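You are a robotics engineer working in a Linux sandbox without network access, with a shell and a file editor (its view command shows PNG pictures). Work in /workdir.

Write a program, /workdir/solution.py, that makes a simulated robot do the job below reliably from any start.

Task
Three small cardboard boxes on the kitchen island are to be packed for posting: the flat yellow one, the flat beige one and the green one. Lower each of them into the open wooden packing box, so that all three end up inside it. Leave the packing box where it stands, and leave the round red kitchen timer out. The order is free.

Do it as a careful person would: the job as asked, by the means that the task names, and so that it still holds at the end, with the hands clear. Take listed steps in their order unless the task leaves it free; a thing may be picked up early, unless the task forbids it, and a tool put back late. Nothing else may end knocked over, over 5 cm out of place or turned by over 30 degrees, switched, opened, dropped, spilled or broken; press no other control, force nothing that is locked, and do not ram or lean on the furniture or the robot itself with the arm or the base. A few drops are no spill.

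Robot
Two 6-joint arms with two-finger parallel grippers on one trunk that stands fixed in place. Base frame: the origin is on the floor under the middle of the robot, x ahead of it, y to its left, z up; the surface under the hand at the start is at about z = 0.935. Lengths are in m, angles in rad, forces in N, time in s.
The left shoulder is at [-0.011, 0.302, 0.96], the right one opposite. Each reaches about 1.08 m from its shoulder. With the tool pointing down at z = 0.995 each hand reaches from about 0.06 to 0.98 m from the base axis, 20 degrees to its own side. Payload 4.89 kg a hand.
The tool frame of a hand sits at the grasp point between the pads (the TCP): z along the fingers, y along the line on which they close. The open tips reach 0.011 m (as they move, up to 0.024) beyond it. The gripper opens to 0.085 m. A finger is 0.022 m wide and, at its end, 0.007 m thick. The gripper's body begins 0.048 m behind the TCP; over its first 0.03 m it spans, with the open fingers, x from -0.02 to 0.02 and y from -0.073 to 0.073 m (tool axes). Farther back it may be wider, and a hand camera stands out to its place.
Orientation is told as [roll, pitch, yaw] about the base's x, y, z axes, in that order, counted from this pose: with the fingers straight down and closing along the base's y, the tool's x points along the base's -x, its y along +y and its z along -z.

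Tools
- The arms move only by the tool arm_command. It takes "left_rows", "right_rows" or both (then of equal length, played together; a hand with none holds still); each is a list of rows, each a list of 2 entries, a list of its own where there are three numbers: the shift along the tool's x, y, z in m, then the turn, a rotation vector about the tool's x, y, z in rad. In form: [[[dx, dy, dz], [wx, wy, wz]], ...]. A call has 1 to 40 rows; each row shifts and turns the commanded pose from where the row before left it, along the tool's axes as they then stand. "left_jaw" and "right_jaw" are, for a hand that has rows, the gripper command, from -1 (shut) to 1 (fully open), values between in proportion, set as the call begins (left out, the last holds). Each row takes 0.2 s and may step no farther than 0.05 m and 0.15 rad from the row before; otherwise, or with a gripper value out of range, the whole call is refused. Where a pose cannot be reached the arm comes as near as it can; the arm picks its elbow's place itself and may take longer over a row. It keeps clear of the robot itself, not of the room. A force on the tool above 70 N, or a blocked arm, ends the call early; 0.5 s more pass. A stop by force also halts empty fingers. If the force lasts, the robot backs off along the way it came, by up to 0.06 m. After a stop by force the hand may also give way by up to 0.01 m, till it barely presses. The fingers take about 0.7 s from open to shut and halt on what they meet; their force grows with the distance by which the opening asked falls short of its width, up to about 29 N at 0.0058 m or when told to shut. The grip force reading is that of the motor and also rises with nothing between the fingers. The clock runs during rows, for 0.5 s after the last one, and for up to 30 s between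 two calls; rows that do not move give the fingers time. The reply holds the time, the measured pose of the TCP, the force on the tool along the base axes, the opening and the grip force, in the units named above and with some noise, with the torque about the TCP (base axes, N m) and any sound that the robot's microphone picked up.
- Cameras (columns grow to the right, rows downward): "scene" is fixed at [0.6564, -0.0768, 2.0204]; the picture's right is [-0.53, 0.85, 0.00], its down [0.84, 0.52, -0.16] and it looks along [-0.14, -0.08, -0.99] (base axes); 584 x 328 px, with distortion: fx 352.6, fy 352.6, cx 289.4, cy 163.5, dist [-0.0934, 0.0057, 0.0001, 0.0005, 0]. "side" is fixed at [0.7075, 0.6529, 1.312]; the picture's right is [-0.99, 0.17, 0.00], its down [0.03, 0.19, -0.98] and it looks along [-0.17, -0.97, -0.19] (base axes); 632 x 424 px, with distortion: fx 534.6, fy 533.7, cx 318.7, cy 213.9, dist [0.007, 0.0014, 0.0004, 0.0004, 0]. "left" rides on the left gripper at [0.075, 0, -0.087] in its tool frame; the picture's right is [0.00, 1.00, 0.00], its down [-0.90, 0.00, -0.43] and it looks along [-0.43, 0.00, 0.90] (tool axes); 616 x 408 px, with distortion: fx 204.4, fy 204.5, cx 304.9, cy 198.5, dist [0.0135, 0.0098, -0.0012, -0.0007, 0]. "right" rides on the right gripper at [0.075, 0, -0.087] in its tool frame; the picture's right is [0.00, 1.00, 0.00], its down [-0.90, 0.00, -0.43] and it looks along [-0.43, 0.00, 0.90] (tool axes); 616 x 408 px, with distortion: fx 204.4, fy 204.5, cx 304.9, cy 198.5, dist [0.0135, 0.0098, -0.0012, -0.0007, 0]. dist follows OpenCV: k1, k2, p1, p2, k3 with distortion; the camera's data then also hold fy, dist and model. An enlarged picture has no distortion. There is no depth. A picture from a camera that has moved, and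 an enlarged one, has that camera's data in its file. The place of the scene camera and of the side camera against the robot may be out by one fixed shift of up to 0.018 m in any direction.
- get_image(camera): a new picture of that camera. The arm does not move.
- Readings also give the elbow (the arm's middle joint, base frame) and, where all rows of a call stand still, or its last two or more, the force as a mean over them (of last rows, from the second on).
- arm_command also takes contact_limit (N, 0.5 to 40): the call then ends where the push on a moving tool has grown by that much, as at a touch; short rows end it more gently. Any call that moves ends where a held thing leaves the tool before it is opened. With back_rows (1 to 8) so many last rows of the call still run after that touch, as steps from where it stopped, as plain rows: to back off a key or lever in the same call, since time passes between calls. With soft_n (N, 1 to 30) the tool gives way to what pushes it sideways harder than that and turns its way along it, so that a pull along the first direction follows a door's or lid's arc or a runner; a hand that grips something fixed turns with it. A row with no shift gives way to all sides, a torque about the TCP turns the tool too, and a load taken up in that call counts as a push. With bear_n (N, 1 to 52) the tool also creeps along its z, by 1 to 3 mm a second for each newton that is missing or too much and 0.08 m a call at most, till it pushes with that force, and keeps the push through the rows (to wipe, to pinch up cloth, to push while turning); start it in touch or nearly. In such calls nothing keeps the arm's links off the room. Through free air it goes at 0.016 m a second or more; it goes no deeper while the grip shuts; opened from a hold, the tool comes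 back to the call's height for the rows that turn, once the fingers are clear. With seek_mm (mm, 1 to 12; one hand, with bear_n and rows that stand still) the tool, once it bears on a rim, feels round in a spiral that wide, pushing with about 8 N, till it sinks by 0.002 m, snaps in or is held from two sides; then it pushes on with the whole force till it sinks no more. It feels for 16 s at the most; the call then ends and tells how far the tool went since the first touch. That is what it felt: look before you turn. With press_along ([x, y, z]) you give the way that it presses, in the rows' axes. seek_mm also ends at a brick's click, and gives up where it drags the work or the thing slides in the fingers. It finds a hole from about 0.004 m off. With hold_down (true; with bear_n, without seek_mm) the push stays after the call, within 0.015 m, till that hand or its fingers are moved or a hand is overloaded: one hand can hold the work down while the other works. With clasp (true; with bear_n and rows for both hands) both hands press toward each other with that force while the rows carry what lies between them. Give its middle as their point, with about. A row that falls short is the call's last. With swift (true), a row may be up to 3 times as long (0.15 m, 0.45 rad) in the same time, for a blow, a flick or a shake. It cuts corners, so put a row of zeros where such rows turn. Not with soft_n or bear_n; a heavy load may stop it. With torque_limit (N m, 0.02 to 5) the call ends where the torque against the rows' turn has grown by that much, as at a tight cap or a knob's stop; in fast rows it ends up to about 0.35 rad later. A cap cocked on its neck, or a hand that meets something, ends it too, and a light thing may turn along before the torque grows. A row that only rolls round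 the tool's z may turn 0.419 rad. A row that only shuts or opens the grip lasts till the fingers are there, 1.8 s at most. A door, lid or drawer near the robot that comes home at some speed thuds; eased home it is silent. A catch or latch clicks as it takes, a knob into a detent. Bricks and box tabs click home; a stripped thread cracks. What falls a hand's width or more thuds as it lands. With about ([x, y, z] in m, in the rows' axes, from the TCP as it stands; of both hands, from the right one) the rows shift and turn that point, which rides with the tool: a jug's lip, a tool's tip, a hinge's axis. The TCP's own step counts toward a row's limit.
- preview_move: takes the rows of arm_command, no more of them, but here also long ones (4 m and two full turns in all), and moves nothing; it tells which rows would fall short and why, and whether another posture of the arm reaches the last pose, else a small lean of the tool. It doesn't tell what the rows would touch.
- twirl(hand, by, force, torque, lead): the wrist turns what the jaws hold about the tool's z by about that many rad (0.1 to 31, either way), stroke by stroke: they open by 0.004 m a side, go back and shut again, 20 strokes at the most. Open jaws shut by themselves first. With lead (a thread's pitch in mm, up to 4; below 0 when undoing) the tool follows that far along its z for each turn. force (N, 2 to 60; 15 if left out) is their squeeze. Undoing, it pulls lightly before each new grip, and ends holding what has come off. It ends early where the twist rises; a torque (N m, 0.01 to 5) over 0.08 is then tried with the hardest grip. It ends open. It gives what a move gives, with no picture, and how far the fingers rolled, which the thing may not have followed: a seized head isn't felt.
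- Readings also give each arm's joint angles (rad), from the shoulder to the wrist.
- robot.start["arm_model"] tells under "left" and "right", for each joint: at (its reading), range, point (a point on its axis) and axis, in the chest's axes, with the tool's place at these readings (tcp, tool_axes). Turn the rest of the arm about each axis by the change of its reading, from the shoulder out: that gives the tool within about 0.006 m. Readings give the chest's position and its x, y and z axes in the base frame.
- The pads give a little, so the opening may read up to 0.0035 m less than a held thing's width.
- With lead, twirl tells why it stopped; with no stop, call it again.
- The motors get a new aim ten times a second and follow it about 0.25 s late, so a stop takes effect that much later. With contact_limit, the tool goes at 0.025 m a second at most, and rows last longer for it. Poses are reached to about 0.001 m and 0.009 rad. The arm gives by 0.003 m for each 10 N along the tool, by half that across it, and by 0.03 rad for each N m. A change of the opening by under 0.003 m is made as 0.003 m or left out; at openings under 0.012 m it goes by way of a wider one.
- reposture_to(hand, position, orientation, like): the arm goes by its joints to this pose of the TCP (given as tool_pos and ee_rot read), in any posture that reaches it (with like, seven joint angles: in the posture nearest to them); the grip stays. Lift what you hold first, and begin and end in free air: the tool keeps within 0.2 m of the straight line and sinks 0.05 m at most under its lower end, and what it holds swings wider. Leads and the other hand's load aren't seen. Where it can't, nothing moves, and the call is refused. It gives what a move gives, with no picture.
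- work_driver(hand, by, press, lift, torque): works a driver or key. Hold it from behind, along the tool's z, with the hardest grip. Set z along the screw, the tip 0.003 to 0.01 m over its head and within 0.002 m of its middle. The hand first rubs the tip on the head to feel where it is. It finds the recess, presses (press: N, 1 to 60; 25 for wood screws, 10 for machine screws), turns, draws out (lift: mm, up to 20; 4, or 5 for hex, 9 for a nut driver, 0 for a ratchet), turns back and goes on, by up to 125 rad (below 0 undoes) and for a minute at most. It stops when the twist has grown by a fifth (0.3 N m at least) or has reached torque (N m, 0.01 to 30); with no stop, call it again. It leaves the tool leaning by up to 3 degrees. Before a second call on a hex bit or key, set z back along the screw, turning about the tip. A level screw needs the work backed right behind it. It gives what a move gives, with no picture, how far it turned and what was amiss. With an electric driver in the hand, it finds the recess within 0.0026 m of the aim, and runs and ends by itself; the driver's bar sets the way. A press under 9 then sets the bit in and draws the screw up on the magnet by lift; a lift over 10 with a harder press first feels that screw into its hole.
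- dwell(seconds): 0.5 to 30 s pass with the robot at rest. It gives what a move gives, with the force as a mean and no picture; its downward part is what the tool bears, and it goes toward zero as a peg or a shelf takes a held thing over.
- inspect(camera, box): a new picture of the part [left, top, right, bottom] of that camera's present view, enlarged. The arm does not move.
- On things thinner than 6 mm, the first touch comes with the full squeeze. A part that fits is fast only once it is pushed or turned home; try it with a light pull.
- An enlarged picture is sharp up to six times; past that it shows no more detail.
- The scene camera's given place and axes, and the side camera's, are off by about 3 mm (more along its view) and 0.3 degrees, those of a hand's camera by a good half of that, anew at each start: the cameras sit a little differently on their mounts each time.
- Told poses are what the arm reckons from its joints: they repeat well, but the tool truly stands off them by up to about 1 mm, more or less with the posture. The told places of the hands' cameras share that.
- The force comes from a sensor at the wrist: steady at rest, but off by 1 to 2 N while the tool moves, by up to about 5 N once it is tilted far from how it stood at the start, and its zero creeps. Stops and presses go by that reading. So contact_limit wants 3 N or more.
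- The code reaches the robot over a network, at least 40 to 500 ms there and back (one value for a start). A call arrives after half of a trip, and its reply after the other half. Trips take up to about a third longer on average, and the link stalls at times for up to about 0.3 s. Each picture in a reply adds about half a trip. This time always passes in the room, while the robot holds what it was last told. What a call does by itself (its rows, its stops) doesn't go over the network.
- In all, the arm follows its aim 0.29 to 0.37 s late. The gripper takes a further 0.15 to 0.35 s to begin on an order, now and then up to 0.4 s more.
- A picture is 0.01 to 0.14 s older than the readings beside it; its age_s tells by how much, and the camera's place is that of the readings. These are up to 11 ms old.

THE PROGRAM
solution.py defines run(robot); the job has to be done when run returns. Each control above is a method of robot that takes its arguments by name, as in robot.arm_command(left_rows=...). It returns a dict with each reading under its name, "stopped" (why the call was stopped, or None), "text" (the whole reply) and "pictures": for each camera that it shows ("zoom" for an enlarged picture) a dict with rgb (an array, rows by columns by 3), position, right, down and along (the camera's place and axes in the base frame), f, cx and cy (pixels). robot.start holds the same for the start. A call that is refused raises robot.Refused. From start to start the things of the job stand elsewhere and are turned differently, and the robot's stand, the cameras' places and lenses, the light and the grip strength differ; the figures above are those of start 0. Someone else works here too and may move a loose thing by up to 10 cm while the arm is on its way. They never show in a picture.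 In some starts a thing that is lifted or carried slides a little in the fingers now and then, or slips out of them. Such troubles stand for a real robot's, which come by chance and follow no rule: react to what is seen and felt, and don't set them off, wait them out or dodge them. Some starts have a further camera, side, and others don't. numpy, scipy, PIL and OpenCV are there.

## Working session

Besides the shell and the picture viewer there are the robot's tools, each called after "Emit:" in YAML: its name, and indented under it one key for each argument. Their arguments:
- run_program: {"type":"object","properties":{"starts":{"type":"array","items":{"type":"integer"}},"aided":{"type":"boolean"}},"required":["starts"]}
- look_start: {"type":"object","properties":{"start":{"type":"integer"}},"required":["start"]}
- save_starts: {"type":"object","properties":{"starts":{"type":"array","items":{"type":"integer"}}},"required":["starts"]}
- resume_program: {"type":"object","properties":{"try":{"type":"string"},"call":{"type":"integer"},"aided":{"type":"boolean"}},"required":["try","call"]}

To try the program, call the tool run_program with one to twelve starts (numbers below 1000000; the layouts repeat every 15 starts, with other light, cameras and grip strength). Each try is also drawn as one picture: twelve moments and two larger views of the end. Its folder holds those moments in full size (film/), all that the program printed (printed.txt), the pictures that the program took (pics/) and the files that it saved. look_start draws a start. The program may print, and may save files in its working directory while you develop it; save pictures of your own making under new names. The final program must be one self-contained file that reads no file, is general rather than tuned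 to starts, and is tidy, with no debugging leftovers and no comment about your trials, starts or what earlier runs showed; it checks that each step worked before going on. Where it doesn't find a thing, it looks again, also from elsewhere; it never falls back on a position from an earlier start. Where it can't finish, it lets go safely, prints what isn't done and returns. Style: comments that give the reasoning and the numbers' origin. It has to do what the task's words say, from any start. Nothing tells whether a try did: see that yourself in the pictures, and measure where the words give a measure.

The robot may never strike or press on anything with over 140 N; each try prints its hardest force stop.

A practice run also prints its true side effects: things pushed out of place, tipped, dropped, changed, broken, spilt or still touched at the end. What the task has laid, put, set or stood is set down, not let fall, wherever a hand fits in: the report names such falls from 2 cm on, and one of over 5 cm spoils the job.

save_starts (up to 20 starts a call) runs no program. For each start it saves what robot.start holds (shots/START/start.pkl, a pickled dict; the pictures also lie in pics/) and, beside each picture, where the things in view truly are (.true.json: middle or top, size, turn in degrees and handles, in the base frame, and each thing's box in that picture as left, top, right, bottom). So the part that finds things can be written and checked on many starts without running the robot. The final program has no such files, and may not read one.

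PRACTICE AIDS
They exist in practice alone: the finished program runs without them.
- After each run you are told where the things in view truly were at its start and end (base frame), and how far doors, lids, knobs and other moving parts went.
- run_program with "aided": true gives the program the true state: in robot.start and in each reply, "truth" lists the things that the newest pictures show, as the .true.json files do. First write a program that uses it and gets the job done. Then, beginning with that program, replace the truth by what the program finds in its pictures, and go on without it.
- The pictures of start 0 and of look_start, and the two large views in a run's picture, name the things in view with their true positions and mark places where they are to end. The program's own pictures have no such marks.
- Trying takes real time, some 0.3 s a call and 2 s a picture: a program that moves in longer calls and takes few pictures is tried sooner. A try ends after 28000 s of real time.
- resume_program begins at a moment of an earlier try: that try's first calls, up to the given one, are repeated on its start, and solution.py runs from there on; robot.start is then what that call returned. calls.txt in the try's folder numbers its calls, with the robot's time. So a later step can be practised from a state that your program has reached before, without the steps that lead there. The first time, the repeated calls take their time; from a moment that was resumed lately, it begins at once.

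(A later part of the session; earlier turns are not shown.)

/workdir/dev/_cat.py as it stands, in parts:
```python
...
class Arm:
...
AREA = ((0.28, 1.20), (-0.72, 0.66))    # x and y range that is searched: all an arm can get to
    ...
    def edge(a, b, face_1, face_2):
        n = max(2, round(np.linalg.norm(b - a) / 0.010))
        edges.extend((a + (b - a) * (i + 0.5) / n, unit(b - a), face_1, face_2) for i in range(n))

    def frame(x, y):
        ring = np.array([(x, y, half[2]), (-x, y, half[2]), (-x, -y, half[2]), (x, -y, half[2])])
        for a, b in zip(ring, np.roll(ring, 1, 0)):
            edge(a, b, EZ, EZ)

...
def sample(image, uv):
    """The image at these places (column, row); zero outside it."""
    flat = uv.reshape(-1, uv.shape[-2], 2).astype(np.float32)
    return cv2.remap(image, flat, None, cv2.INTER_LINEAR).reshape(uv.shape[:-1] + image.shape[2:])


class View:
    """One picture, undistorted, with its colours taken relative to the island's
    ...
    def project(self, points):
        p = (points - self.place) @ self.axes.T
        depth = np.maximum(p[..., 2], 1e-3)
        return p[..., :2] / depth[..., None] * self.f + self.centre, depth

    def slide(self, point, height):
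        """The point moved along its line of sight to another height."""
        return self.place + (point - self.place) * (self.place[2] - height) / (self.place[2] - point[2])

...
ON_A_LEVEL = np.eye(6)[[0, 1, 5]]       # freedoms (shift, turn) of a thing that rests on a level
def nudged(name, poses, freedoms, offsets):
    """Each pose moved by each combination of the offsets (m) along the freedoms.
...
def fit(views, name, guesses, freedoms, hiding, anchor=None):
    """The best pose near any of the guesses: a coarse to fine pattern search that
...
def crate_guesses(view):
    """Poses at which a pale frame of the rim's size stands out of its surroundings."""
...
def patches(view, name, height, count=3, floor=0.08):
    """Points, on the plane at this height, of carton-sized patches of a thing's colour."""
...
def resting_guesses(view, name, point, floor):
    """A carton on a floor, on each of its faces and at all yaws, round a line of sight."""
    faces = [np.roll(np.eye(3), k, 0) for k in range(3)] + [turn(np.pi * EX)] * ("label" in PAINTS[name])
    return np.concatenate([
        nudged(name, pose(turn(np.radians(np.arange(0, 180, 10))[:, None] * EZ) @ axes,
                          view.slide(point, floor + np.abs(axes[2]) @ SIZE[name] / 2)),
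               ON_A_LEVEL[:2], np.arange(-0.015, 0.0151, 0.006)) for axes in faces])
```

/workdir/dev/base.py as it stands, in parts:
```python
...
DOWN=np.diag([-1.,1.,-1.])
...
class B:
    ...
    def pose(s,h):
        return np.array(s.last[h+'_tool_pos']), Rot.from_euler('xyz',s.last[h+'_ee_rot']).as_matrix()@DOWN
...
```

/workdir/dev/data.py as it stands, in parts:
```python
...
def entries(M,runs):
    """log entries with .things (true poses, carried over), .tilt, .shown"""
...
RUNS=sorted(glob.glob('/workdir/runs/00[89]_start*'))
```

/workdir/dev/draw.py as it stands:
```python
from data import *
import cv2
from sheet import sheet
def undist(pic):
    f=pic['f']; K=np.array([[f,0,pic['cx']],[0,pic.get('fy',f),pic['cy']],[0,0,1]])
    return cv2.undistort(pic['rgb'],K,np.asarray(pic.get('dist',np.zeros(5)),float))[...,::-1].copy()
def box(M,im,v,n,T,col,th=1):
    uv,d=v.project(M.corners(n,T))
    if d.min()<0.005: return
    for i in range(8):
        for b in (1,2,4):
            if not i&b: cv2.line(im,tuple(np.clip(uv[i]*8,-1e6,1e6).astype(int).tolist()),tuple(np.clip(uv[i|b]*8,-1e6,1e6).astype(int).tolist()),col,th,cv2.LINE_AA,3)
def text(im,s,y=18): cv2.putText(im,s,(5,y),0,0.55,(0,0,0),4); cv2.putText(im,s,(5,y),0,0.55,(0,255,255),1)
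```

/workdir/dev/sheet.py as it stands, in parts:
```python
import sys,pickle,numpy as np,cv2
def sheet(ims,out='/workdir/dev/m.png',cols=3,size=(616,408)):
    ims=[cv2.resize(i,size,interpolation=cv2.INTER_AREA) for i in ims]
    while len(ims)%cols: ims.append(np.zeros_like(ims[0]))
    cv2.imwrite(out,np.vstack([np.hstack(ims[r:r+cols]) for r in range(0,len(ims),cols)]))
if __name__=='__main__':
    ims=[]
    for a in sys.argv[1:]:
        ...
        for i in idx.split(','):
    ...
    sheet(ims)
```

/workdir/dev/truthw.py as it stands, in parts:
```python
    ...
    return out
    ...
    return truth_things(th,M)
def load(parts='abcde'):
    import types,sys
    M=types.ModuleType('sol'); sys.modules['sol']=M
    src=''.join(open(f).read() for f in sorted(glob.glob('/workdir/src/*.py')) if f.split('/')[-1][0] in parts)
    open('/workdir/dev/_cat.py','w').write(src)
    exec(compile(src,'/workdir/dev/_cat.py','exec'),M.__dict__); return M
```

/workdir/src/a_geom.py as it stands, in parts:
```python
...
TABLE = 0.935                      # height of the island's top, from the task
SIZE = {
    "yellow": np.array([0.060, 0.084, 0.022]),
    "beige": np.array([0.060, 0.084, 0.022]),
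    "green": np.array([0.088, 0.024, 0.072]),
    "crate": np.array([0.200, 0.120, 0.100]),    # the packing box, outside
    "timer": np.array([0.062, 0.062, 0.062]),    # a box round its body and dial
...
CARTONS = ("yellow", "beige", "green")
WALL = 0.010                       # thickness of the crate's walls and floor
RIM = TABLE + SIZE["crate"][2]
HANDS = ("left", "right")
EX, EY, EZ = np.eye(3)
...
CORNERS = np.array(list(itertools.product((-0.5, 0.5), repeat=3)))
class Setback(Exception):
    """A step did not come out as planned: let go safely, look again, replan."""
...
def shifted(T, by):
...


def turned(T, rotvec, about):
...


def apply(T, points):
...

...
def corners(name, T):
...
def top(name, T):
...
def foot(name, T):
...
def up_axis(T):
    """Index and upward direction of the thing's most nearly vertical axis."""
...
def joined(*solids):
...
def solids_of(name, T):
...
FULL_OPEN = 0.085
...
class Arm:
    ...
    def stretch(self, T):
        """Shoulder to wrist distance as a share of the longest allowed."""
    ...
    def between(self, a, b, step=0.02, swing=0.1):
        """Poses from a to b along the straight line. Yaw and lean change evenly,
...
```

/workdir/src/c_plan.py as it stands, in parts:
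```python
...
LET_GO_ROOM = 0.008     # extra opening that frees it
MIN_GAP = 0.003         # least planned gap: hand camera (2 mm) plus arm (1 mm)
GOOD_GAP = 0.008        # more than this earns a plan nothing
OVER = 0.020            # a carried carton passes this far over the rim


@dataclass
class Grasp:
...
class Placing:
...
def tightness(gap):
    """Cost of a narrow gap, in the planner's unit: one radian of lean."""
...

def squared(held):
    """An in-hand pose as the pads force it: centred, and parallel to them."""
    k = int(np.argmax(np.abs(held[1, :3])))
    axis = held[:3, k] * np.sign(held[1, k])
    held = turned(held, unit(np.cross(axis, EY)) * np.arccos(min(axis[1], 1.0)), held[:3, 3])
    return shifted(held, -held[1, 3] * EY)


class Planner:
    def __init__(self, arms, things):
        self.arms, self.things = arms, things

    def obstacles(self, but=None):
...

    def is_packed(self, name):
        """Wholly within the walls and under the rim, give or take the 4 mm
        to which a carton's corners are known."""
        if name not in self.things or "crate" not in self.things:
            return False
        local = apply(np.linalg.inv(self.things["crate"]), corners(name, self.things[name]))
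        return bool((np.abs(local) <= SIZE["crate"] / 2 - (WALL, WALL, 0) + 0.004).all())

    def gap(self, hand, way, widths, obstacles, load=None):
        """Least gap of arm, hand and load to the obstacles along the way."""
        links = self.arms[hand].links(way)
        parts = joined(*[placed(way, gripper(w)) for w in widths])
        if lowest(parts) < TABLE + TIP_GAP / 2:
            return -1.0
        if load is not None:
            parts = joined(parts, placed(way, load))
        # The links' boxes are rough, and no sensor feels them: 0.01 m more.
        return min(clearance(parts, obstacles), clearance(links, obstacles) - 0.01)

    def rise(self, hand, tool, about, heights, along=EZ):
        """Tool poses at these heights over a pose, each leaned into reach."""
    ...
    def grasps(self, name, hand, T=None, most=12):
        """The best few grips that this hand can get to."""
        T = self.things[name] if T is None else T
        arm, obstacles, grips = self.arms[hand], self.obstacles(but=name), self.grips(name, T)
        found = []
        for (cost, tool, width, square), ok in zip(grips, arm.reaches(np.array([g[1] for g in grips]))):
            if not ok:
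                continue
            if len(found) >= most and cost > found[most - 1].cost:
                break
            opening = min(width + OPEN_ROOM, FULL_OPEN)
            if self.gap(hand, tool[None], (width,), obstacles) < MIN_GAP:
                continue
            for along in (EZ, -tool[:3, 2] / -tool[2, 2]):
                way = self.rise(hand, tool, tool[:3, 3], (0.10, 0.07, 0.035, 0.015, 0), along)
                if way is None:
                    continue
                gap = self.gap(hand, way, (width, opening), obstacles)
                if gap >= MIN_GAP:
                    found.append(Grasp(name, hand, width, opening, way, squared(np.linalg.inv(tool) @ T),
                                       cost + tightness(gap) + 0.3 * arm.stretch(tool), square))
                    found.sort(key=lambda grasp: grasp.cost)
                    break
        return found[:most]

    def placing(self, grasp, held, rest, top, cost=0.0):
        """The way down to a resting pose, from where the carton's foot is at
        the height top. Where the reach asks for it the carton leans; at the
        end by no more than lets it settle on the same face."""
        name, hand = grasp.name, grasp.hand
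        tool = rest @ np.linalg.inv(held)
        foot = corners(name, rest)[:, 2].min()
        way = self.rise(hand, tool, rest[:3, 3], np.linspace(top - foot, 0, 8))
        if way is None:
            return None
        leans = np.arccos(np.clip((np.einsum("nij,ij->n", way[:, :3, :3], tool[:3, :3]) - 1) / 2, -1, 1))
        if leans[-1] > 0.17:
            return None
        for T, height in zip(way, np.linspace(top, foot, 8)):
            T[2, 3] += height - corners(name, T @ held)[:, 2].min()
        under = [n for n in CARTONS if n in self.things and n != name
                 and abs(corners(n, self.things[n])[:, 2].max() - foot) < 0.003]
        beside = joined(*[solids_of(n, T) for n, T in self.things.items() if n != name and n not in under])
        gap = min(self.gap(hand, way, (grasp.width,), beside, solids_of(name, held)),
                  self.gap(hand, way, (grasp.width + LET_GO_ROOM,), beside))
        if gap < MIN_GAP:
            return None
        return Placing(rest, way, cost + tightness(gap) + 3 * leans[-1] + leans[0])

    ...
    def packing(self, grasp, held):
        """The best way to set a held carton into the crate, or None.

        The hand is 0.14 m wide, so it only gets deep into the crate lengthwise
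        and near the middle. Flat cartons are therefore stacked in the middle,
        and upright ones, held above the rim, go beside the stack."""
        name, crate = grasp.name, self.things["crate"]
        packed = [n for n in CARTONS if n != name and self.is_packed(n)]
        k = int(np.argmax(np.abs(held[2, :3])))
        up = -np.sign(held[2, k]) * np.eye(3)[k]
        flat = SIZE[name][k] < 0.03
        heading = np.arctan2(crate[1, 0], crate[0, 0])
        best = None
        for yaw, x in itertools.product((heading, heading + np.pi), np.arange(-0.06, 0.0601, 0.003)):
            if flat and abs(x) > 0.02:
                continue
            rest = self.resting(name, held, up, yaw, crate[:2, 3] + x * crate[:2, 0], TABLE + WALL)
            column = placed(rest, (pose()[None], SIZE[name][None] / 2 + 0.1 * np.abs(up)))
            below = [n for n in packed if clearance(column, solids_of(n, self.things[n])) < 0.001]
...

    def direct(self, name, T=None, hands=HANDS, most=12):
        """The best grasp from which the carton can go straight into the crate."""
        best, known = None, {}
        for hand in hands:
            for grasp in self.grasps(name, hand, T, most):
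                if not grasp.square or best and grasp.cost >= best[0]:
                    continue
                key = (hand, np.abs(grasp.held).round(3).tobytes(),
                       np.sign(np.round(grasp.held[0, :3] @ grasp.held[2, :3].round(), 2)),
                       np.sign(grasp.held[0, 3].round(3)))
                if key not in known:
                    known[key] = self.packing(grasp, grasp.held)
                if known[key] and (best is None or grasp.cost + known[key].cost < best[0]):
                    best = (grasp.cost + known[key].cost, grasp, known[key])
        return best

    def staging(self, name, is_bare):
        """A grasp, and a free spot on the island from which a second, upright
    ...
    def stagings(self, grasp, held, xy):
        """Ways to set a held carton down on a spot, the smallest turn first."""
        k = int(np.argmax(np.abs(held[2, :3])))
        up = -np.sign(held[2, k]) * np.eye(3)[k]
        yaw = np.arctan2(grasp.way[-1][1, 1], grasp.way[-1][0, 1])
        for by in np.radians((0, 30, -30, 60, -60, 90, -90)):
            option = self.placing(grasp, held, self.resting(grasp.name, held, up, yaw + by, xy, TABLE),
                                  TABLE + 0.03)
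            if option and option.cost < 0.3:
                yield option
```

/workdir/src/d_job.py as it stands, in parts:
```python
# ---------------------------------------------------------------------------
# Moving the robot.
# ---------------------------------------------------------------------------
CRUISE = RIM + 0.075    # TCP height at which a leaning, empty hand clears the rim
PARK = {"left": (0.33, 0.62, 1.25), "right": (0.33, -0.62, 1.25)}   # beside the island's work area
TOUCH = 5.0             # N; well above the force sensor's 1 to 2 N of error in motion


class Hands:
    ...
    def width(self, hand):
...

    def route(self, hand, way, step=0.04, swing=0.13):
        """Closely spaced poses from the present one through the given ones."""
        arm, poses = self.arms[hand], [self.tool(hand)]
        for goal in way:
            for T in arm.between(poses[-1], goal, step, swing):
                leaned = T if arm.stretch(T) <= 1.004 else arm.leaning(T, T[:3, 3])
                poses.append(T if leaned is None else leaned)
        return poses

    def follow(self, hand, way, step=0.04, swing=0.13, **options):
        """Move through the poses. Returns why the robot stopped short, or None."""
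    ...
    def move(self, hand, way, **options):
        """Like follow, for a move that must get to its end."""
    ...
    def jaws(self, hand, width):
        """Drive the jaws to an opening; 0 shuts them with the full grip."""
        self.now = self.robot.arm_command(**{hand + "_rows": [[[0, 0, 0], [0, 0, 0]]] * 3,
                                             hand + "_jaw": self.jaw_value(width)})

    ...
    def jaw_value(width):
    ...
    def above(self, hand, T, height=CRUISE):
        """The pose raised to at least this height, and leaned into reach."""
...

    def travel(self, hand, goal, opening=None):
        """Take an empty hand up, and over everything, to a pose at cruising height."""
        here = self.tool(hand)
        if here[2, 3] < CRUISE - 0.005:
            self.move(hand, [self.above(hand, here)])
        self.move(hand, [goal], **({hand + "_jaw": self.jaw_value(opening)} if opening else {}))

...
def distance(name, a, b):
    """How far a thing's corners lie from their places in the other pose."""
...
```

```bash
cd /workdir; mkdir -p old; cp src/d_job.py old/d_job_proto.py; python3 - <<'E'
s=open('src/d_job.py').read()
s=s[:s.index("\n\n# ---------------------------------------------------------------------------\n# The job.")]
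s=s.replace('''    def route(self''','''    def squeeze(self, hand):
        return self.now[hand + "_finger_force"]

    def is_holding(self, hand):
        return self.squeeze(hand) > 1.5     # N; empty jaws read 0.2 at most

    def is_at(self, hand, T, within):
        """Whether a hand-sized box round the TCP lies this close to its place in T."""
        return np.linalg.norm(apply(self.tool(hand) - T, 0.06 * CORNERS), axis=-1).max() < within

    def is_parked(self, hand):
        return np.linalg.norm(self.tool(hand)[:3, 3] - PARK[hand]) < 0.02

    def route(self''')
s=s.replace('''"""Drive the jaws to an opening; 0 shuts them with the full grip."""''','''"""Drive the jaws to an opening, and wait till they are there."""''')
s=s[:s.index("    def travel(self")]+'''    def rise(self, hand):
        here = self.tool(hand)
        if here[2, 3] < CRUISE - 0.005:
            self.move(hand, [self.above(hand, here)])

    def travel(self, hand, goal, opening=FULL_OPEN):
        """Take an empty hand up, and over everything, to a pose at cruising height."""
        self.rise(hand)
        self.move(hand, [goal], **{hand + "_jaw": self.jaw_value(opening)})

    def park(self, but=None):
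        for hand in HANDS:
            if hand != but and not self.is_parked(hand):
                self.travel(hand, pose(DOWN, PARK[hand]))
'''
open('src/d_hands.py','w').write("\n\n"+s)

s=open('src/c_plan.py').read()
s="\n\n"+s
s=s.replace('''    def __init__(self, arms, things):
        self.arms, self.things = arms, things
''','''    def __init__(self, hands, things):
        self.hands, self.arms, self.things = hands, hands.arms, things
''')
s=s.replace('''                    found.append(Grasp(name, hand, width, opening, way, squared(np.linalg.inv(tool) @ T),
                                       cost + tightness(gap) + 0.3 * arm.stretch(tool), square))''','''                    # Of grips as good, the one nearest to where the hand now is.
                    cost += (tightness(gap) + 0.3 * arm.stretch(tool)
                             + 0.05 * np.linalg.norm(way[0] - self.hands.tool(hand)))
                    found.append(Grasp(name, hand, width, opening, way,
                                       squared(np.linalg.inv(tool) @ T), cost, square))''')
a=s.index("    def placing(self"); b=s.index("    def direct(self")
s=s[:a]+'''    def placing(self, grasp, held, rest, start, cost=0.0):
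        """The way down to a resting pose, from where the carton's foot is at the
        height start. Where the reach asks for it the carton leans; at the end by
        no more than lets it settle on the same face."""
        name, hand = grasp.name, grasp.hand
        tool, floor = rest @ np.linalg.inv(held), foot(name, rest)
        heights = np.linspace(start, floor, 8)
        way = self.rise(hand, tool, rest[:3, 3], heights - floor)
        if way is None:
            return None
        leans = Rotation.from_matrix(way[:, :3, :3] @ tool[:3, :3].T).magnitude()
        if leans[-1] > 0.17:
            return None
        for T, height in zip(way, heights):
            T[2, 3] += height - foot(name, T @ held)
        beside = joined(*[solids_of(n, T) for n, T in self.things.items()
                          if n != name and top(n, T) > floor + 0.003])
        gap = min(self.gap(hand, way, (grasp.width,), beside, solids_of(name, held)),
                  self.gap(hand, way, (grasp.width + LET_GO_ROOM,), beside))
        if gap < MIN_GAP:
            return None
        return Placing(rest, way, cost + tightness(gap) + 3 * leans[-1] + leans[0])

    def resting(self, name, held, yaw, xy, floor):
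        """Pose of a held carton set level on a floor, the pads closing along yaw."""
        k = int(np.argmax(np.abs(held[2, :3])))
        own_y, own_up = held[1, :3].round(), -np.sign(held[2, k]) * np.eye(3)[k]
        y = np.array([np.cos(yaw), np.sin(yaw), 0])
        axes = np.stack([np.cross(y, EZ), y, EZ], 1) @ np.stack([np.cross(own_y, own_up), own_y, own_up])
        return pose(axes, (*xy, floor + SIZE[name][k] / 2))

    def packing(self, grasp, held):
        """The best way to set a held carton into the crate, or None.

        The hand is 0.14 m wide, so it only gets deep into the crate lengthwise
        and near the middle. Flat cartons are therefore stacked in the middle,
        and upright ones, held above the rim, go beside the stack."""
        name, crate = grasp.name, self.things["crate"]
        heading = np.arctan2(crate[1, 0], crate[0, 0])
        bases = [None] + [n for n in CARTONS if n != name and self.is_packed(n)]
        spots = []
        for base, yaw, x in itertools.product(bases, (heading, heading + np.pi), np.arange(-0.06, 0.0601, 0.003)):
            floor = top(base, self.things[base]) if base else TABLE + WALL
            rest = self.resting(name, held, yaw, crate[:2, 3] + x * crate[:2, 0], floor)
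            cost = 10 * abs(x) if lies_flat(name, rest) else 5 * abs(abs(x) - 0.05)
            if base:
                # Beyond 0.018 m off its base's middle a carton may tip over the
                # edge and sink by the base's height: only if nothing else fits.
                off = np.linalg.norm((rest - self.things[base])[:2, 3])
                cost = 30 * off if off < 0.018 else LAST_RESORT + 100 * (floor - TABLE - WALL) + cost
            if top(name, rest) < RIM:
                spots.append((cost, rest))
        best = None
        for cost, rest in sorted(spots, key=lambda spot: spot[0]):
            if best and cost >= best.cost:
                break
            option = self.placing(grasp, held, rest, RIM + OVER, cost)
            if option and (best is None or option.cost < best.cost):
                best = option
        return best

    def carriage(self, grasp, held, goal):
        """The way from where the hand is to a tool pose: straight up, then across
        with the carton's foot kept over the rim however the hand turns."""
        arm, here = self.arms[grasp.hand], self.hands.tool(grasp.hand)

        def raised(T):
            for _ in range(2):      # the lean for reach dips a corner again
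                lack = RIM + OVER - foot(grasp.name, T @ held)
                T = self.hands.above(grasp.hand, T, T[2, 3] + lack)
            return T

        return [raised(T) for T in (here, *arm.between(raised(here), raised(goal), 0.029))] + [goal]

'''+s[b:]
s=s.replace('''        k = int(np.argmax(np.abs(held[2, :3])))
        up = -np.sign(held[2, k]) * np.eye(3)[k]
        yaw = np.arctan2(grasp.way''','''        yaw = np.arctan2(grasp.way''').replace("self.resting(grasp.name, held, up, yaw + by","self.resting(grasp.name, held, yaw + by")
s=s.replace('''OVER = 0.020            # a carried carton passes this far over the rim
''','''OVER = 0.020            # a carried carton passes this far over the rim
LAST_RESORT = 3.0       # a cost above that of any ordinary plan
''')
s=s.replace('''def squared(held):''','''def lies_flat(name, T):
    return SIZE[name][up_axis(T)[0]] < 0.03


def squared(held):''')
open('src/c_plan.py','w').write(s)
E
rm src/d_job.py
cat > src/e_eyes.py <<'E'


# ---------------------------------------------------------------------------
# Keeping track of the things.
# ---------------------------------------------------------------------------
# Least colour ratings: to confirm a thing where it was, and to believe it
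# elsewhere. Beige and the crate have look-alikes that rate up to 0.7.
CONFIRM = {"crate": 0.70, "yellow": 0.50, "beige": 0.55, "green": 0.45}
BELIEVE = {"crate": 0.85, "yellow": 0.55, "beige": 0.75, "green": 0.50}
SCENE_ERROR = 0.03      # the scene camera's 0.018 m shift plus its mounting error


class Eyes:
    def __init__(self, robot, hands, things):
        self.robot, self.hands, self.things = robot, hands, things
        self.overview = None        # the newest scene view
        self.scene_shift = None     # the scene camera's error, once a hand has measured it

    def view(self, hand):
        picture = self.robot.get_image(camera=hand)["pictures"][hand]
        return View(picture, self.hands.tool(hand), self.hands.width(hand))

    def others(self, name):
        return joined(*[solids_of(n, T) for n, T in self.things.items() if n != name])

    def floors(self, view, name, point):
        """Heights of what a carton seen along this line of sight may rest on."""
        out = [TABLE]
        for n, T in self.things.items():
            floor = TABLE + WALL if n == "crate" else top(n, T)
            local = apply(np.linalg.inv(T), np.r_[view.slide(point, floor + 0.02)[:2], T[2, 3]][None])
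            if n != name and (np.abs(local) < SIZE[n] / 2).all():
                out = [floor] if n == "crate" else out + [floor]
        return out

    def find(self, view, name):
        """The pose of a thing in this view, be it where it was or not; or None."""
        if name == "timer":
            # Only its red top, 0.055 m over the island, shows; as it is not
            # handled, its middle to within 0.01 m will do.
            spots = patches(view, name, TABLE + 0.055, count=1, floor=0.3)
            return pose(place=(*spots[0][:2], TABLE + SIZE[name][2] / 2)) if spots else None
        if name == "crate":
            guesses = crate_guesses(view)
        else:
            guesses = [resting_guesses(view, name, point, floor) for point in patches(view, name, TABLE + 0.025)
                       for floor in self.floors(view, name, point)]
        known, others = self.things.get(name), self.others(name)
        if known is not None:
            guesses.append(nudged(name, known, ON_A_LEVEL, np.linspace(-0.01, 0.01, 5)))
        fits = [fit([view], name, guess, ON_A_LEVEL, others) for guess in guesses]
        for found in sorted(fits, key=lambda found: -found.score):
            stayed = known is not None and distance(name, known, found.pose) < SCENE_ERROR
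            if (found.colours > (CONFIRM if stayed else BELIEVE)[name] and found.in_sight > 0.45
                    and found.edges > (0.3 if name == "crate" else 0.4)):
                return found.pose
        return None

    def note(self, name, T):
        """Take a thing's new pose on record. What is in the crate goes with it."""
        if name == "crate" and name in self.things:
            old = self.things[name]
            T = min((T, turned(T, np.pi * EZ, T[:3, 3])), key=lambda new: np.abs(new - old).sum())
            for n in CARTONS:
                if is_packed(self.things, n):
                    self.things[n] = T @ np.linalg.inv(old) @ self.things[n]
        self.things[name] = T

    def survey(self):
        """Look over the island with the scene camera; the hands must be parked."""
        self.overview = View(self.robot.get_image(camera="scene")["pictures"]["scene"])
        if self.scene_shift is not None:
            self.overview.place += self.scene_shift
        for name in ("crate", "timer", *CARTONS):
            T = self.find(self.overview, name)
            # A place that a hand camera has measured is the more exact one.
            if T is not None and (name not in self.things or distance(name, self.things[name], T) > 0.015):
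                self.note(name, T)

    def look(self, hand, view=None, but=None):
        """Update all that a hand camera shows. Returns the names of those things."""
        view, before, seen = view or self.view(hand), dict(self.things), []
        for name in ("crate", "timer", *CARTONS):
            T = None if name == but else self.find(view, name)
            if T is not None:
                self.note(name, T)
                seen.append(name)
        shifts = [(self.things[n] - before[n])[:3, 3] * (1, 1, 0) for n in seen if n in before and n != "timer"]
        shifts = [shift for shift in shifts if np.linalg.norm(shift) < SCENE_ERROR]
        if self.scene_shift is None and shifts:
            self.scene_shift = np.median(shifts, 0)
            self.overview.place += self.scene_shift
            self.things.update({n: shifted(T, self.scene_shift) for n, T in before.items() if n not in seen})
        return seen

    def in_hand(self, view, hand, name, held):
        """The pose of a held carton in the tool frame, given what it last was.
        Between flat pads it can only slide along them and pitch."""
        tool, (x, y, z), still = self.hands.tool(hand), self.hands.tool(hand)[:3, :3].T, np.zeros(3)
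        freedoms = np.array([np.r_[x, still], np.r_[z, still], np.r_[still, y], np.r_[y, still]])
        guesses = nudged(name, tool @ held, freedoms[:3], np.linspace(-0.01, 0.01, 5))
        found = fit([view], name, guesses, freedoms, self.others(name), anchor=tool @ held)
        if found.edges > 0.4 and found.colours > CONFIRM[name]:
            held = squared(np.linalg.inv(tool) @ found.pose)
        self.things[name] = tool @ held
        return held

    def is_bare(self, xy):
        """Whether the scene camera shows plain wood for 0.07 m round a spot: a
        carton's half diagonal (0.052 m) and a margin to the island's edge."""
        ring = np.linspace(0, 2 * np.pi, 24, endpoint=False)
        points = np.r_[xy, TABLE] + 0.07 * np.stack([np.cos(ring), np.sin(ring), 0 * ring], 1)
        return sample(self.overview.colour["wood"], self.overview.project(points)[0]).mean() > 0.9
E
cat > src/f_job.py <<'E'


# ---------------------------------------------------------------------------
# The job.
# ---------------------------------------------------------------------------
TRIES = 12              # per carton
SQUEEZE = 0.004         # jaws set this far under a carton's width hold it with 5 to 17 N;
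#                         shut fully they press with 29 N, which crushes the flat ones
EARLY = 0.018           # a touch this high over the floor is not the floor
LOOKOUTS = [(x, y, 1.30) for x in (0.55, 0.82) for y in (0.22, -0.22)]  # their views cover AREA


class Job:
    def __init__(self, robot):
        self.robot, self.hands, self.things = robot, Hands(robot), {}
        self.eyes = Eyes(robot, self.hands, self.things)
        self.planner = Planner(self.hands, self.things)
        self.grasp = None           # the grasp in force while a carton is in the hand

    def search(self, name):
        """Look for a thing whose place is unknown: with the scene camera, then
        with a hand camera into the crate and from the lookouts."""
        self.hands.park()
        self.eyes.survey()
        crate = [(*self.things["crate"][:2, 3], CRUISE)] if "crate" in self.things else []
        for place in crate + LOOKOUTS:
            if name in self.things:
                return
            hand = "left" if place[1] > 0 else "right"
            self.hands.park(but=hand)
            self.hands.travel(hand, self.hands.above(hand, pose(DOWN, place)))
            self.eyes.look(hand)
        if name not in self.things:
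            raise Setback(f"the {name} box is nowhere to be seen")

    def plan(self, name):
        """A grasp, and a spot for a set-down on the way if one is needed."""
        direct = self.planner.direct(name)
        if direct:
            return direct[1], None
        staged = self.planner.staging(name, self.eyes.is_bare)
        if not staged:
            raise Setback("there is no way to get hold of it")
        return staged[0], staged[1].rest[:2, 3]

    def approach(self, name):
        """Bring a hand to just over a grasp. It looks from cruising height and
        from close by, and plans anew each time, so it follows a moved carton."""
        for _ in range(8):
            grasp, spot = self.plan(name)
            hand, high = grasp.hand, self.hands.above(grasp.hand, grasp.way[0])
            if self.hands.is_at(hand, grasp.way[2], 0.010):
                return grasp, spot
            if self.hands.is_at(hand, high, 0.04) and abs(self.hands.width(hand) - grasp.opening) < 0.004:
                self.hands.move(hand, [high, *grasp.way[:3]], contact_limit=BUMP)
            else:
                self.hands.park(but=hand)
                self.hands.travel(hand, high, grasp.opening)
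            if name not in self.eyes.look(hand):
                raise Setback("it is not where it was")
        raise Setback("its place keeps changing")

    def pick(self, grasp):
        """Grip the carton and lift it. Returns its pose in the tool frame."""
        hand = grasp.hand
        self.hands.move(hand, grasp.way[2:], contact_limit=TOUCH)
        self.hands.jaws(hand, grasp.width - SQUEEZE)
        if self.hands.squeeze(hand) < 3.5:
            self.hands.jaws(hand, grasp.width - SQUEEZE - 0.003)    # the jaws' least step
        if not self.hands.is_holding(hand) or abs(self.hands.width(hand) - grasp.width) > 0.006:
            self.hands.jaws(hand, grasp.opening)
            raise Setback("the jaws did not close on its sides")
        self.grasp = grasp
        self.hands.move(hand, grasp.way[-2::-1], step=0.02)
        self.check_hold()
        return self.eyes.in_hand(self.eyes.view(hand), hand, grasp.name, grasp.held)

    def check_hold(self):
        if not self.hands.is_holding(self.grasp.hand):
            raise Setback("it slipped out of the fingers")

    def hover(self, held, spot):
        """Carry the carton to over its place, and look at it and at the crate
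        from there till the plan holds. Returns its in-hand pose and the plan."""
        grasp, hand = self.grasp, self.grasp.hand
        for looks in range(5):
            placing = (self.planner.packing(grasp, held) if spot is None
                       else next(self.planner.stagings(grasp, held, spot), None))
            if not placing:
                raise Setback("there is no way to set it down as it is held")
            if looks and self.hands.is_at(hand, placing.way[0], 0.025):
                return held, placing
            self.hands.move(hand, self.planner.carriage(grasp, held, placing.way[0]))
            self.check_hold()
            view = self.eyes.view(hand)
            held = self.eyes.in_hand(view, hand, grasp.name, held)
            if "crate" not in self.eyes.look(hand, view, but=grasp.name) and spot is None:
                raise Setback("the packing box is not where it was")
        raise Setback("the packing box keeps moving")

    def put(self, held, spot):
        """Lower the carton till it is felt to rest, let go, and see where it lies."""
        grasp, hand, name = self.grasp, self.grasp.hand, self.grasp.name
        for last in (False, False, True):
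            held, placing = self.hover(held, spot)
            self.hands.move(hand, placing.way[:1])
            beyond = shifted(placing.way[-1], -0.03 * EZ)       # a carton's thickness and more
            touched = self.hands.follow(hand, [*placing.way[1:], beyond], contact_limit=TOUCH)
            self.check_hold()
            self.things[name] = self.hands.tool(hand) @ held
            early = self.hands.tool(hand)[2, 3] - placing.way[-1][2, 3]
            if touched and (early < EARLY or last and is_packed(self.things, name)):
                break
        else:
            raise Setback("it does not come to rest where it should")
        self.hands.jaws(hand, grasp.width + LET_GO_ROOM)
        self.grasp = None
        self.things[name] = placing.rest
        out = [T for T in placing.way[::-1] if T[2, 3] > self.hands.tool(hand)[2, 3]]
        self.hands.move(hand, [*out, self.hands.above(hand, placing.way[0])])
        if name not in self.eyes.look(hand):
            raise Setback("it does not show where it was set down")

    def let_go(self):
        """Set a carton that is still held back where it was taken from, or, if
        the way there is barred, straight down."""
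        grasp, hand = self.grasp, self.grasp.hand
        if self.hands.is_holding(hand):
            barred = self.hands.follow(hand, self.planner.carriage(grasp, grasp.held, grasp.way[0]))
            way = [self.hands.tool(hand)] if barred else list(grasp.way)
            if self.hands.is_holding(hand):
                down = shifted(way[-1], EZ * (TABLE - way[-1][2, 3]))
                self.hands.follow(hand, [*way, down], contact_limit=TOUCH)
        self.hands.jaws(hand, grasp.width + LET_GO_ROOM)
        self.grasp = None

    def recover(self, name):
        """After a setback: empty the hand, lift it clear, and look from there."""
        if self.grasp:
            self.let_go()
        self.things.pop(name, None)
        for hand in HANDS:
            if not self.hands.is_parked(hand):
                self.hands.rise(hand)
                self.eyes.look(hand)

    def pack(self, name):
        for needed in ("crate", name):
            if needed not in self.things:
                self.search(needed)
        if not is_packed(self.things, name):
            grasp, spot = self.approach(name)
            self.put(self.pick(grasp), spot)

    def unpacked(self):
        """The cartons still to pack. Those that lie flat go first: one that
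        stands in the crate would bar the hand from its floor."""
        return sorted((n for n in CARTONS if not is_packed(self.things, n)),
                      key=lambda n: not lies_flat(n, self.things[n]) if n in self.things else n == "green")

    def run(self):
        tries, troubled = dict.fromkeys(CARTONS, 0), None
        surveyed = False
        for _ in range(len(CARTONS) * TRIES + 6):
            name = next((n for n in self.unpacked() if tries[n] < TRIES), None)
            try:
                if troubled:
                    self.recover(troubled)
                    troubled = None
                elif name and self.eyes.overview:
                    tries[name] += 1
                    surveyed = False
                    self.pack(name)
                elif surveyed:
                    break
                else:
                    self.hands.park()
                    self.eyes.survey()
                    surveyed = True
            except (Setback, self.robot.Refused) as why:
                print(f"{name} box: {why}")
                troubled = troubled or name
        return self.unpacked()


def run(robot):
    left = Job(robot).run()
    print(f"Not done: {', '.join(left)} not seen inside the packing box." if left
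          else "All three boxes are inside the packing box.")
E
python3 - <<'E'
s=open('/workdir/src/c_plan.py').read()
a=s.index("    def is_packed(self"); b=s.index("    def gap(self")
s=s[:a]+s[b:]
s=s.replace("self.is_packed(n)","is_packed(self.things, n)")
s=s.replace('''def lies_flat(name, T):''','''def is_packed(things, name):
    """Wholly within the walls and under the rim, give or take the 4 mm to which
    a carton's corners are known."""
    if name not in things or "crate" not in things:
        return False
    local = apply(np.linalg.inv(things["crate"]), corners(name, things[name]))
    return bool((np.abs(local) <= SIZE["crate"] / 2 - (WALL, WALL, 0) + 0.004).all())


def lies_flat(name, T):''')
open('/workdir/src/c_plan.py','w').write(s)
s=open('/workdir/src/d_hands.py').read()
s=s.replace('''error in motion
''','''error in motion
BUMP = 8.0              # N; the same for longer moves, in which a changing lean adds to that
''')
open('/workdir/src/d_hands.py','w').write(s)
E
cat dev/tplan.py dev/summ.py dev/base.py
```

```text
import sys,time; sys.path.insert(0,'dev')
from truthw import *
M=load('ac')
for i in range(15):
    s=pickle.load(open(f'shots/{i}/start.pkl','rb'))
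    arms={h:M.Arm(s,h) for h in M.HANDS}
    if i==0: print(vars(arms['left']),vars(arms['right']))
    th=start_truth(i,M); P=M.Planner(arms,th)
    for n in M.CARTONS:
        t0=time.time(); d=P.direct(n)
        def lean(T): return round(np.degrees(np.arccos(min(1,-T[2,2]))))
        if d:
            c,g,p=d; print(i,n,g.hand,'cost %.2f %.2f'%(g.cost,p.cost),'lean',lean(g.way[-1]),lean(p.way[0]),lean(p.way[-1]),(np.linalg.inv(th['crate'])@p.rest)[:3,3].round(3),'%.1fs'%(time.time()-t0)); th[n]=p.rest
        else:
            print(i,n,'NO DIRECT',[(h,[(round(g.cost,2),lean(g.way[-1]),g.square) for g in P.grasps(n,h,most=1)]) for h in M.HANDS],'%.1fs'%(time.time()-t0))
            th.pop(n)
import pickle,json,glob,sys,numpy as np
for i in range(20):
    s=pickle.load(open(f'shots/{i}/start.pkl','rb'))
    print('==',i,len(s['pictures']),s['left_tool_pos'],s['right_tool_pos'],'scene',s['pictures']['scene']['position'],s['pictures']['scene']['f'],s['pictures']['scene']['rgb'].shape[:2], s['pictures']['left']['f'], s['pictures']['left']['rgb'].shape[:2])
    seen={}
    for f in glob.glob(f'shots/{i}/pics/*.true.json'):
        for t in json.load(open(f))['things']:
            seen[(t['name'],str(t.get('centre')))]=t
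    for k in sorted(seen): 
        t=seen[k]; print('   ',[b for a,b in t.items() if a not in('box','tilt')])
import numpy as np, cv2, pickle, time
from scipy.spatial.transform import Rotation as Rot
DOWN=np.diag([-1.,1.,-1.])
def rz(a): return Rot.from_rotvec([0,0,a]).as_matrix()
class B:
    def __init__(s,robot):
        s.r=robot; s.last=robot.start; s.log=[]
    def pose(s,h):
        return np.array(s.last[h+'_tool_pos']), Rot.from_euler('xyz',s.last[h+'_ee_rot']).as_matrix()@DOWN
    def rows(s,h,p,R,step=0.04,turn=0.12):
        p0,R0=s.pose(h); w=Rot.from_matrix(R0.T@R).as_rotvec()
        n=int(max(1,np.ceil(np.linalg.norm(p-p0)/step),np.ceil(np.linalg.norm(w)/turn)))
        rows=[]
        for i in range(n):
            Ri=R0@Rot.from_rotvec(w*i/n).as_matrix()
            rows.append([(Ri.T@(p-p0)/n).tolist(),(w/n).tolist()])
        return rows
    def move(s,h,p,R,step=0.04,**kw):
        t0=time.time()
        s.last=s.r.arm_command(**{h+'_rows':s.rows(h,np.array(p,float),R,step)},**kw)
        p1,R1=s.pose(h)
        print('move',h,np.round(p,4),'->',p1,'roterr',np.round(Rot.from_matrix(R1@R.T).as_rotvec(),4),s.last['stopped'],'t',s.last['t'],'F',s.last[h+'_force'],'w',s.last[h+'_width'],s.last[h+'_finger_force'],list(s.last.get('pictures',{})),round(time.time()-t0,1))
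        return s.last
    def jaw(s,h,w,n=5):
        s.last=s.r.arm_command(**{h+'_rows':[[[0,0,0],[0,0,0]]]*n,h+'_jaw':float(np.clip(w/0.085*2-1,-1,1))})
        print('jaw',w,'t',s.last['t'],'w',s.last[h+'_width'],s.last[h+'_finger_force'],s.last[h+'_force'],s.last['stopped'])
        return s.last
```

```bash
cd /workdir/dev; sed -i "s/def load(parts='abcde')/def load(parts='abcdef')/" truthw.py; cat > teyes.py <<'E'
from draw import *
import time
from tscene import err
M=load(); R={}; bad=[]; rng=np.random.default_rng(0); miss={}
runs=[r for r in RUNS if len(sys.argv)<2 or any(r.endswith(a) for a in sys.argv[1:])]
for e in entries(M,runs):
    kind,_,n=e['tag'].partition(' ')
    if kind not in('look','survey'): continue
    th=e['things']; held=None
    if n=='crate': held=min(M.CARTONS,key=lambda c:np.linalg.norm(th[c][:3,3]-e['tool'][:3,3]))
    sh=np.r_[rng.normal(0,0.004,2),0]
    things={a:M.shifted(T,sh*(a!=held)) for a,T in th.items()}
    E=M.Eyes(None,None,things); E.scene_shift=np.zeros(3); t0=time.time()
    v=M.View(e['pic'],e['tool'],e['width']); seen=E.look(None,v,but=held); dt=time.time()-t0
    if n in th and n not in seen and n!='dropped': print('MISSED',e['run'],e['k'],e['tag'])
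    for a in seen:
        if a not in th: continue
        d=(np.linalg.norm((things[a]-th[a])[:2,3]) if a=='timer' else M.distance(a,things[a],th[a]))*1000
        key=(e['cam']=='scene',a,a==n); R.setdefault(key,[]).append((d,dt))
        if d>(30 if e['cam']=='scene' else 12):
            msg=f"{e['run']} {e['k']} {e['tag']} {a} {d:.0f}mm"; print(msg)
            im=undist(e['pic']); box(M,im,v,a,things[a],(255,0,255)); box(M,im,v,a,th[a],(0,255,0)); text(im,msg); bad.append(im)
np.set_printoptions(suppress=True,linewidth=150)
for k,r in sorted(R.items()): print(k,len(r),np.percentile(r,[50,90,100],0).T.round(1).tolist())
if bad: sheet(bad[::max(1,len(bad)//15)][:15])
E
python3 teyes.py
```

```text
008_start2 21 look green timer 21mm
008_start2 21 look green beige 81mm
008_start2 26 look crate beige 21mm
008_start3 25 look crate yellow 20mm
008_start4 10 look crate timer 12mm
008_start4 12 look yellow green 73mm
008_start5 5 look yellow green 66mm
008_start5 10 look crate timer 21mm
008_start5 18 look crate timer 22mm
008_start5 18 look crate yellow 48mm
008_start5 34 look green timer 14mm
008_start6 13 look beige green 23mm
008_start6 20 look beige green 32mm
008_start6 32 look crate yellow 36mm
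008_start7 20 look beige timer 13mm
008_start7 36 look green beige 346mm
008_start8 18 look crate yellow 54mm
008_start8 20 look beige green 72mm
009_start10 28 look green timer 12mm
009_start11 5 look yellow green 12mm
009_start11 20 look beige green 69mm
009_start12 12 look yellow green 74mm
009_start12 25 look crate yellow 70mm
009_start12 27 look beige green 73mm
009_start13 25 look crate yellow 54mm
009_start13 25 look crate green 14mm
009_start13 27 look beige green 12mm
009_start14 12 look yellow timer 14mm
009_start14 25 look crate yellow 54mm
009_start14 27 look beige timer 18mm
009_start14 36 survey green 32mm
009_start9 30 look crate green 92mm
009_start9 38 look crate green 90mm
(False, 'beige', False) 60 [[2.8, 5.2, 346.5], [1.3, 1.5, 1.6]]
(False, 'beige', True) 56 [[2.4, 3.8, 4.5], [1.1, 1.4, 1.5]]
(False, 'crate', False) 72 [[2.8, 4.6, 7.5], [1.3, 1.5, 1.8]]
(False, 'crate', True) 42 [[2.6, 4.2, 5.2], [1.1, 1.3, 1.4]]
(False, 'green', False) 32 [[6.3, 73.1, 91.9], [1.3, 1.6, 1.8]]
(False, 'green', True) 59 [[3.0, 4.0, 6.5], [1.3, 1.4, 1.6]]
(False, 'timer', False) 53 [[6.3, 13.6, 22.5], [1.3, 1.5, 1.8]]
(False, 'yellow', False) 19 [[4.4, 54.0, 70.3], [1.3, 1.5, 1.5]]
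(False, 'yellow', True) 50 [[2.2, 3.8, 4.6], [1.4, 1.5, 1.8]]
(True, 'beige', False) 42 [[10.3, 21.0, 29.6], [1.3, 1.5, 1.6]]
(True, 'crate', False) 43 [[10.4, 15.5, 23.6], [1.3, 1.5, 1.6]]
(True, 'green', False) 43 [[10.8, 18.6, 31.8], [1.3, 1.5, 1.6]]
(True, 'timer', False) 26 [[10.8, 18.0, 18.0], [1.2, 1.4, 1.5]]
(True, 'yellow', False) 22 [[9.6, 16.6, 19.2], [1.3, 1.5, 1.6]]
```

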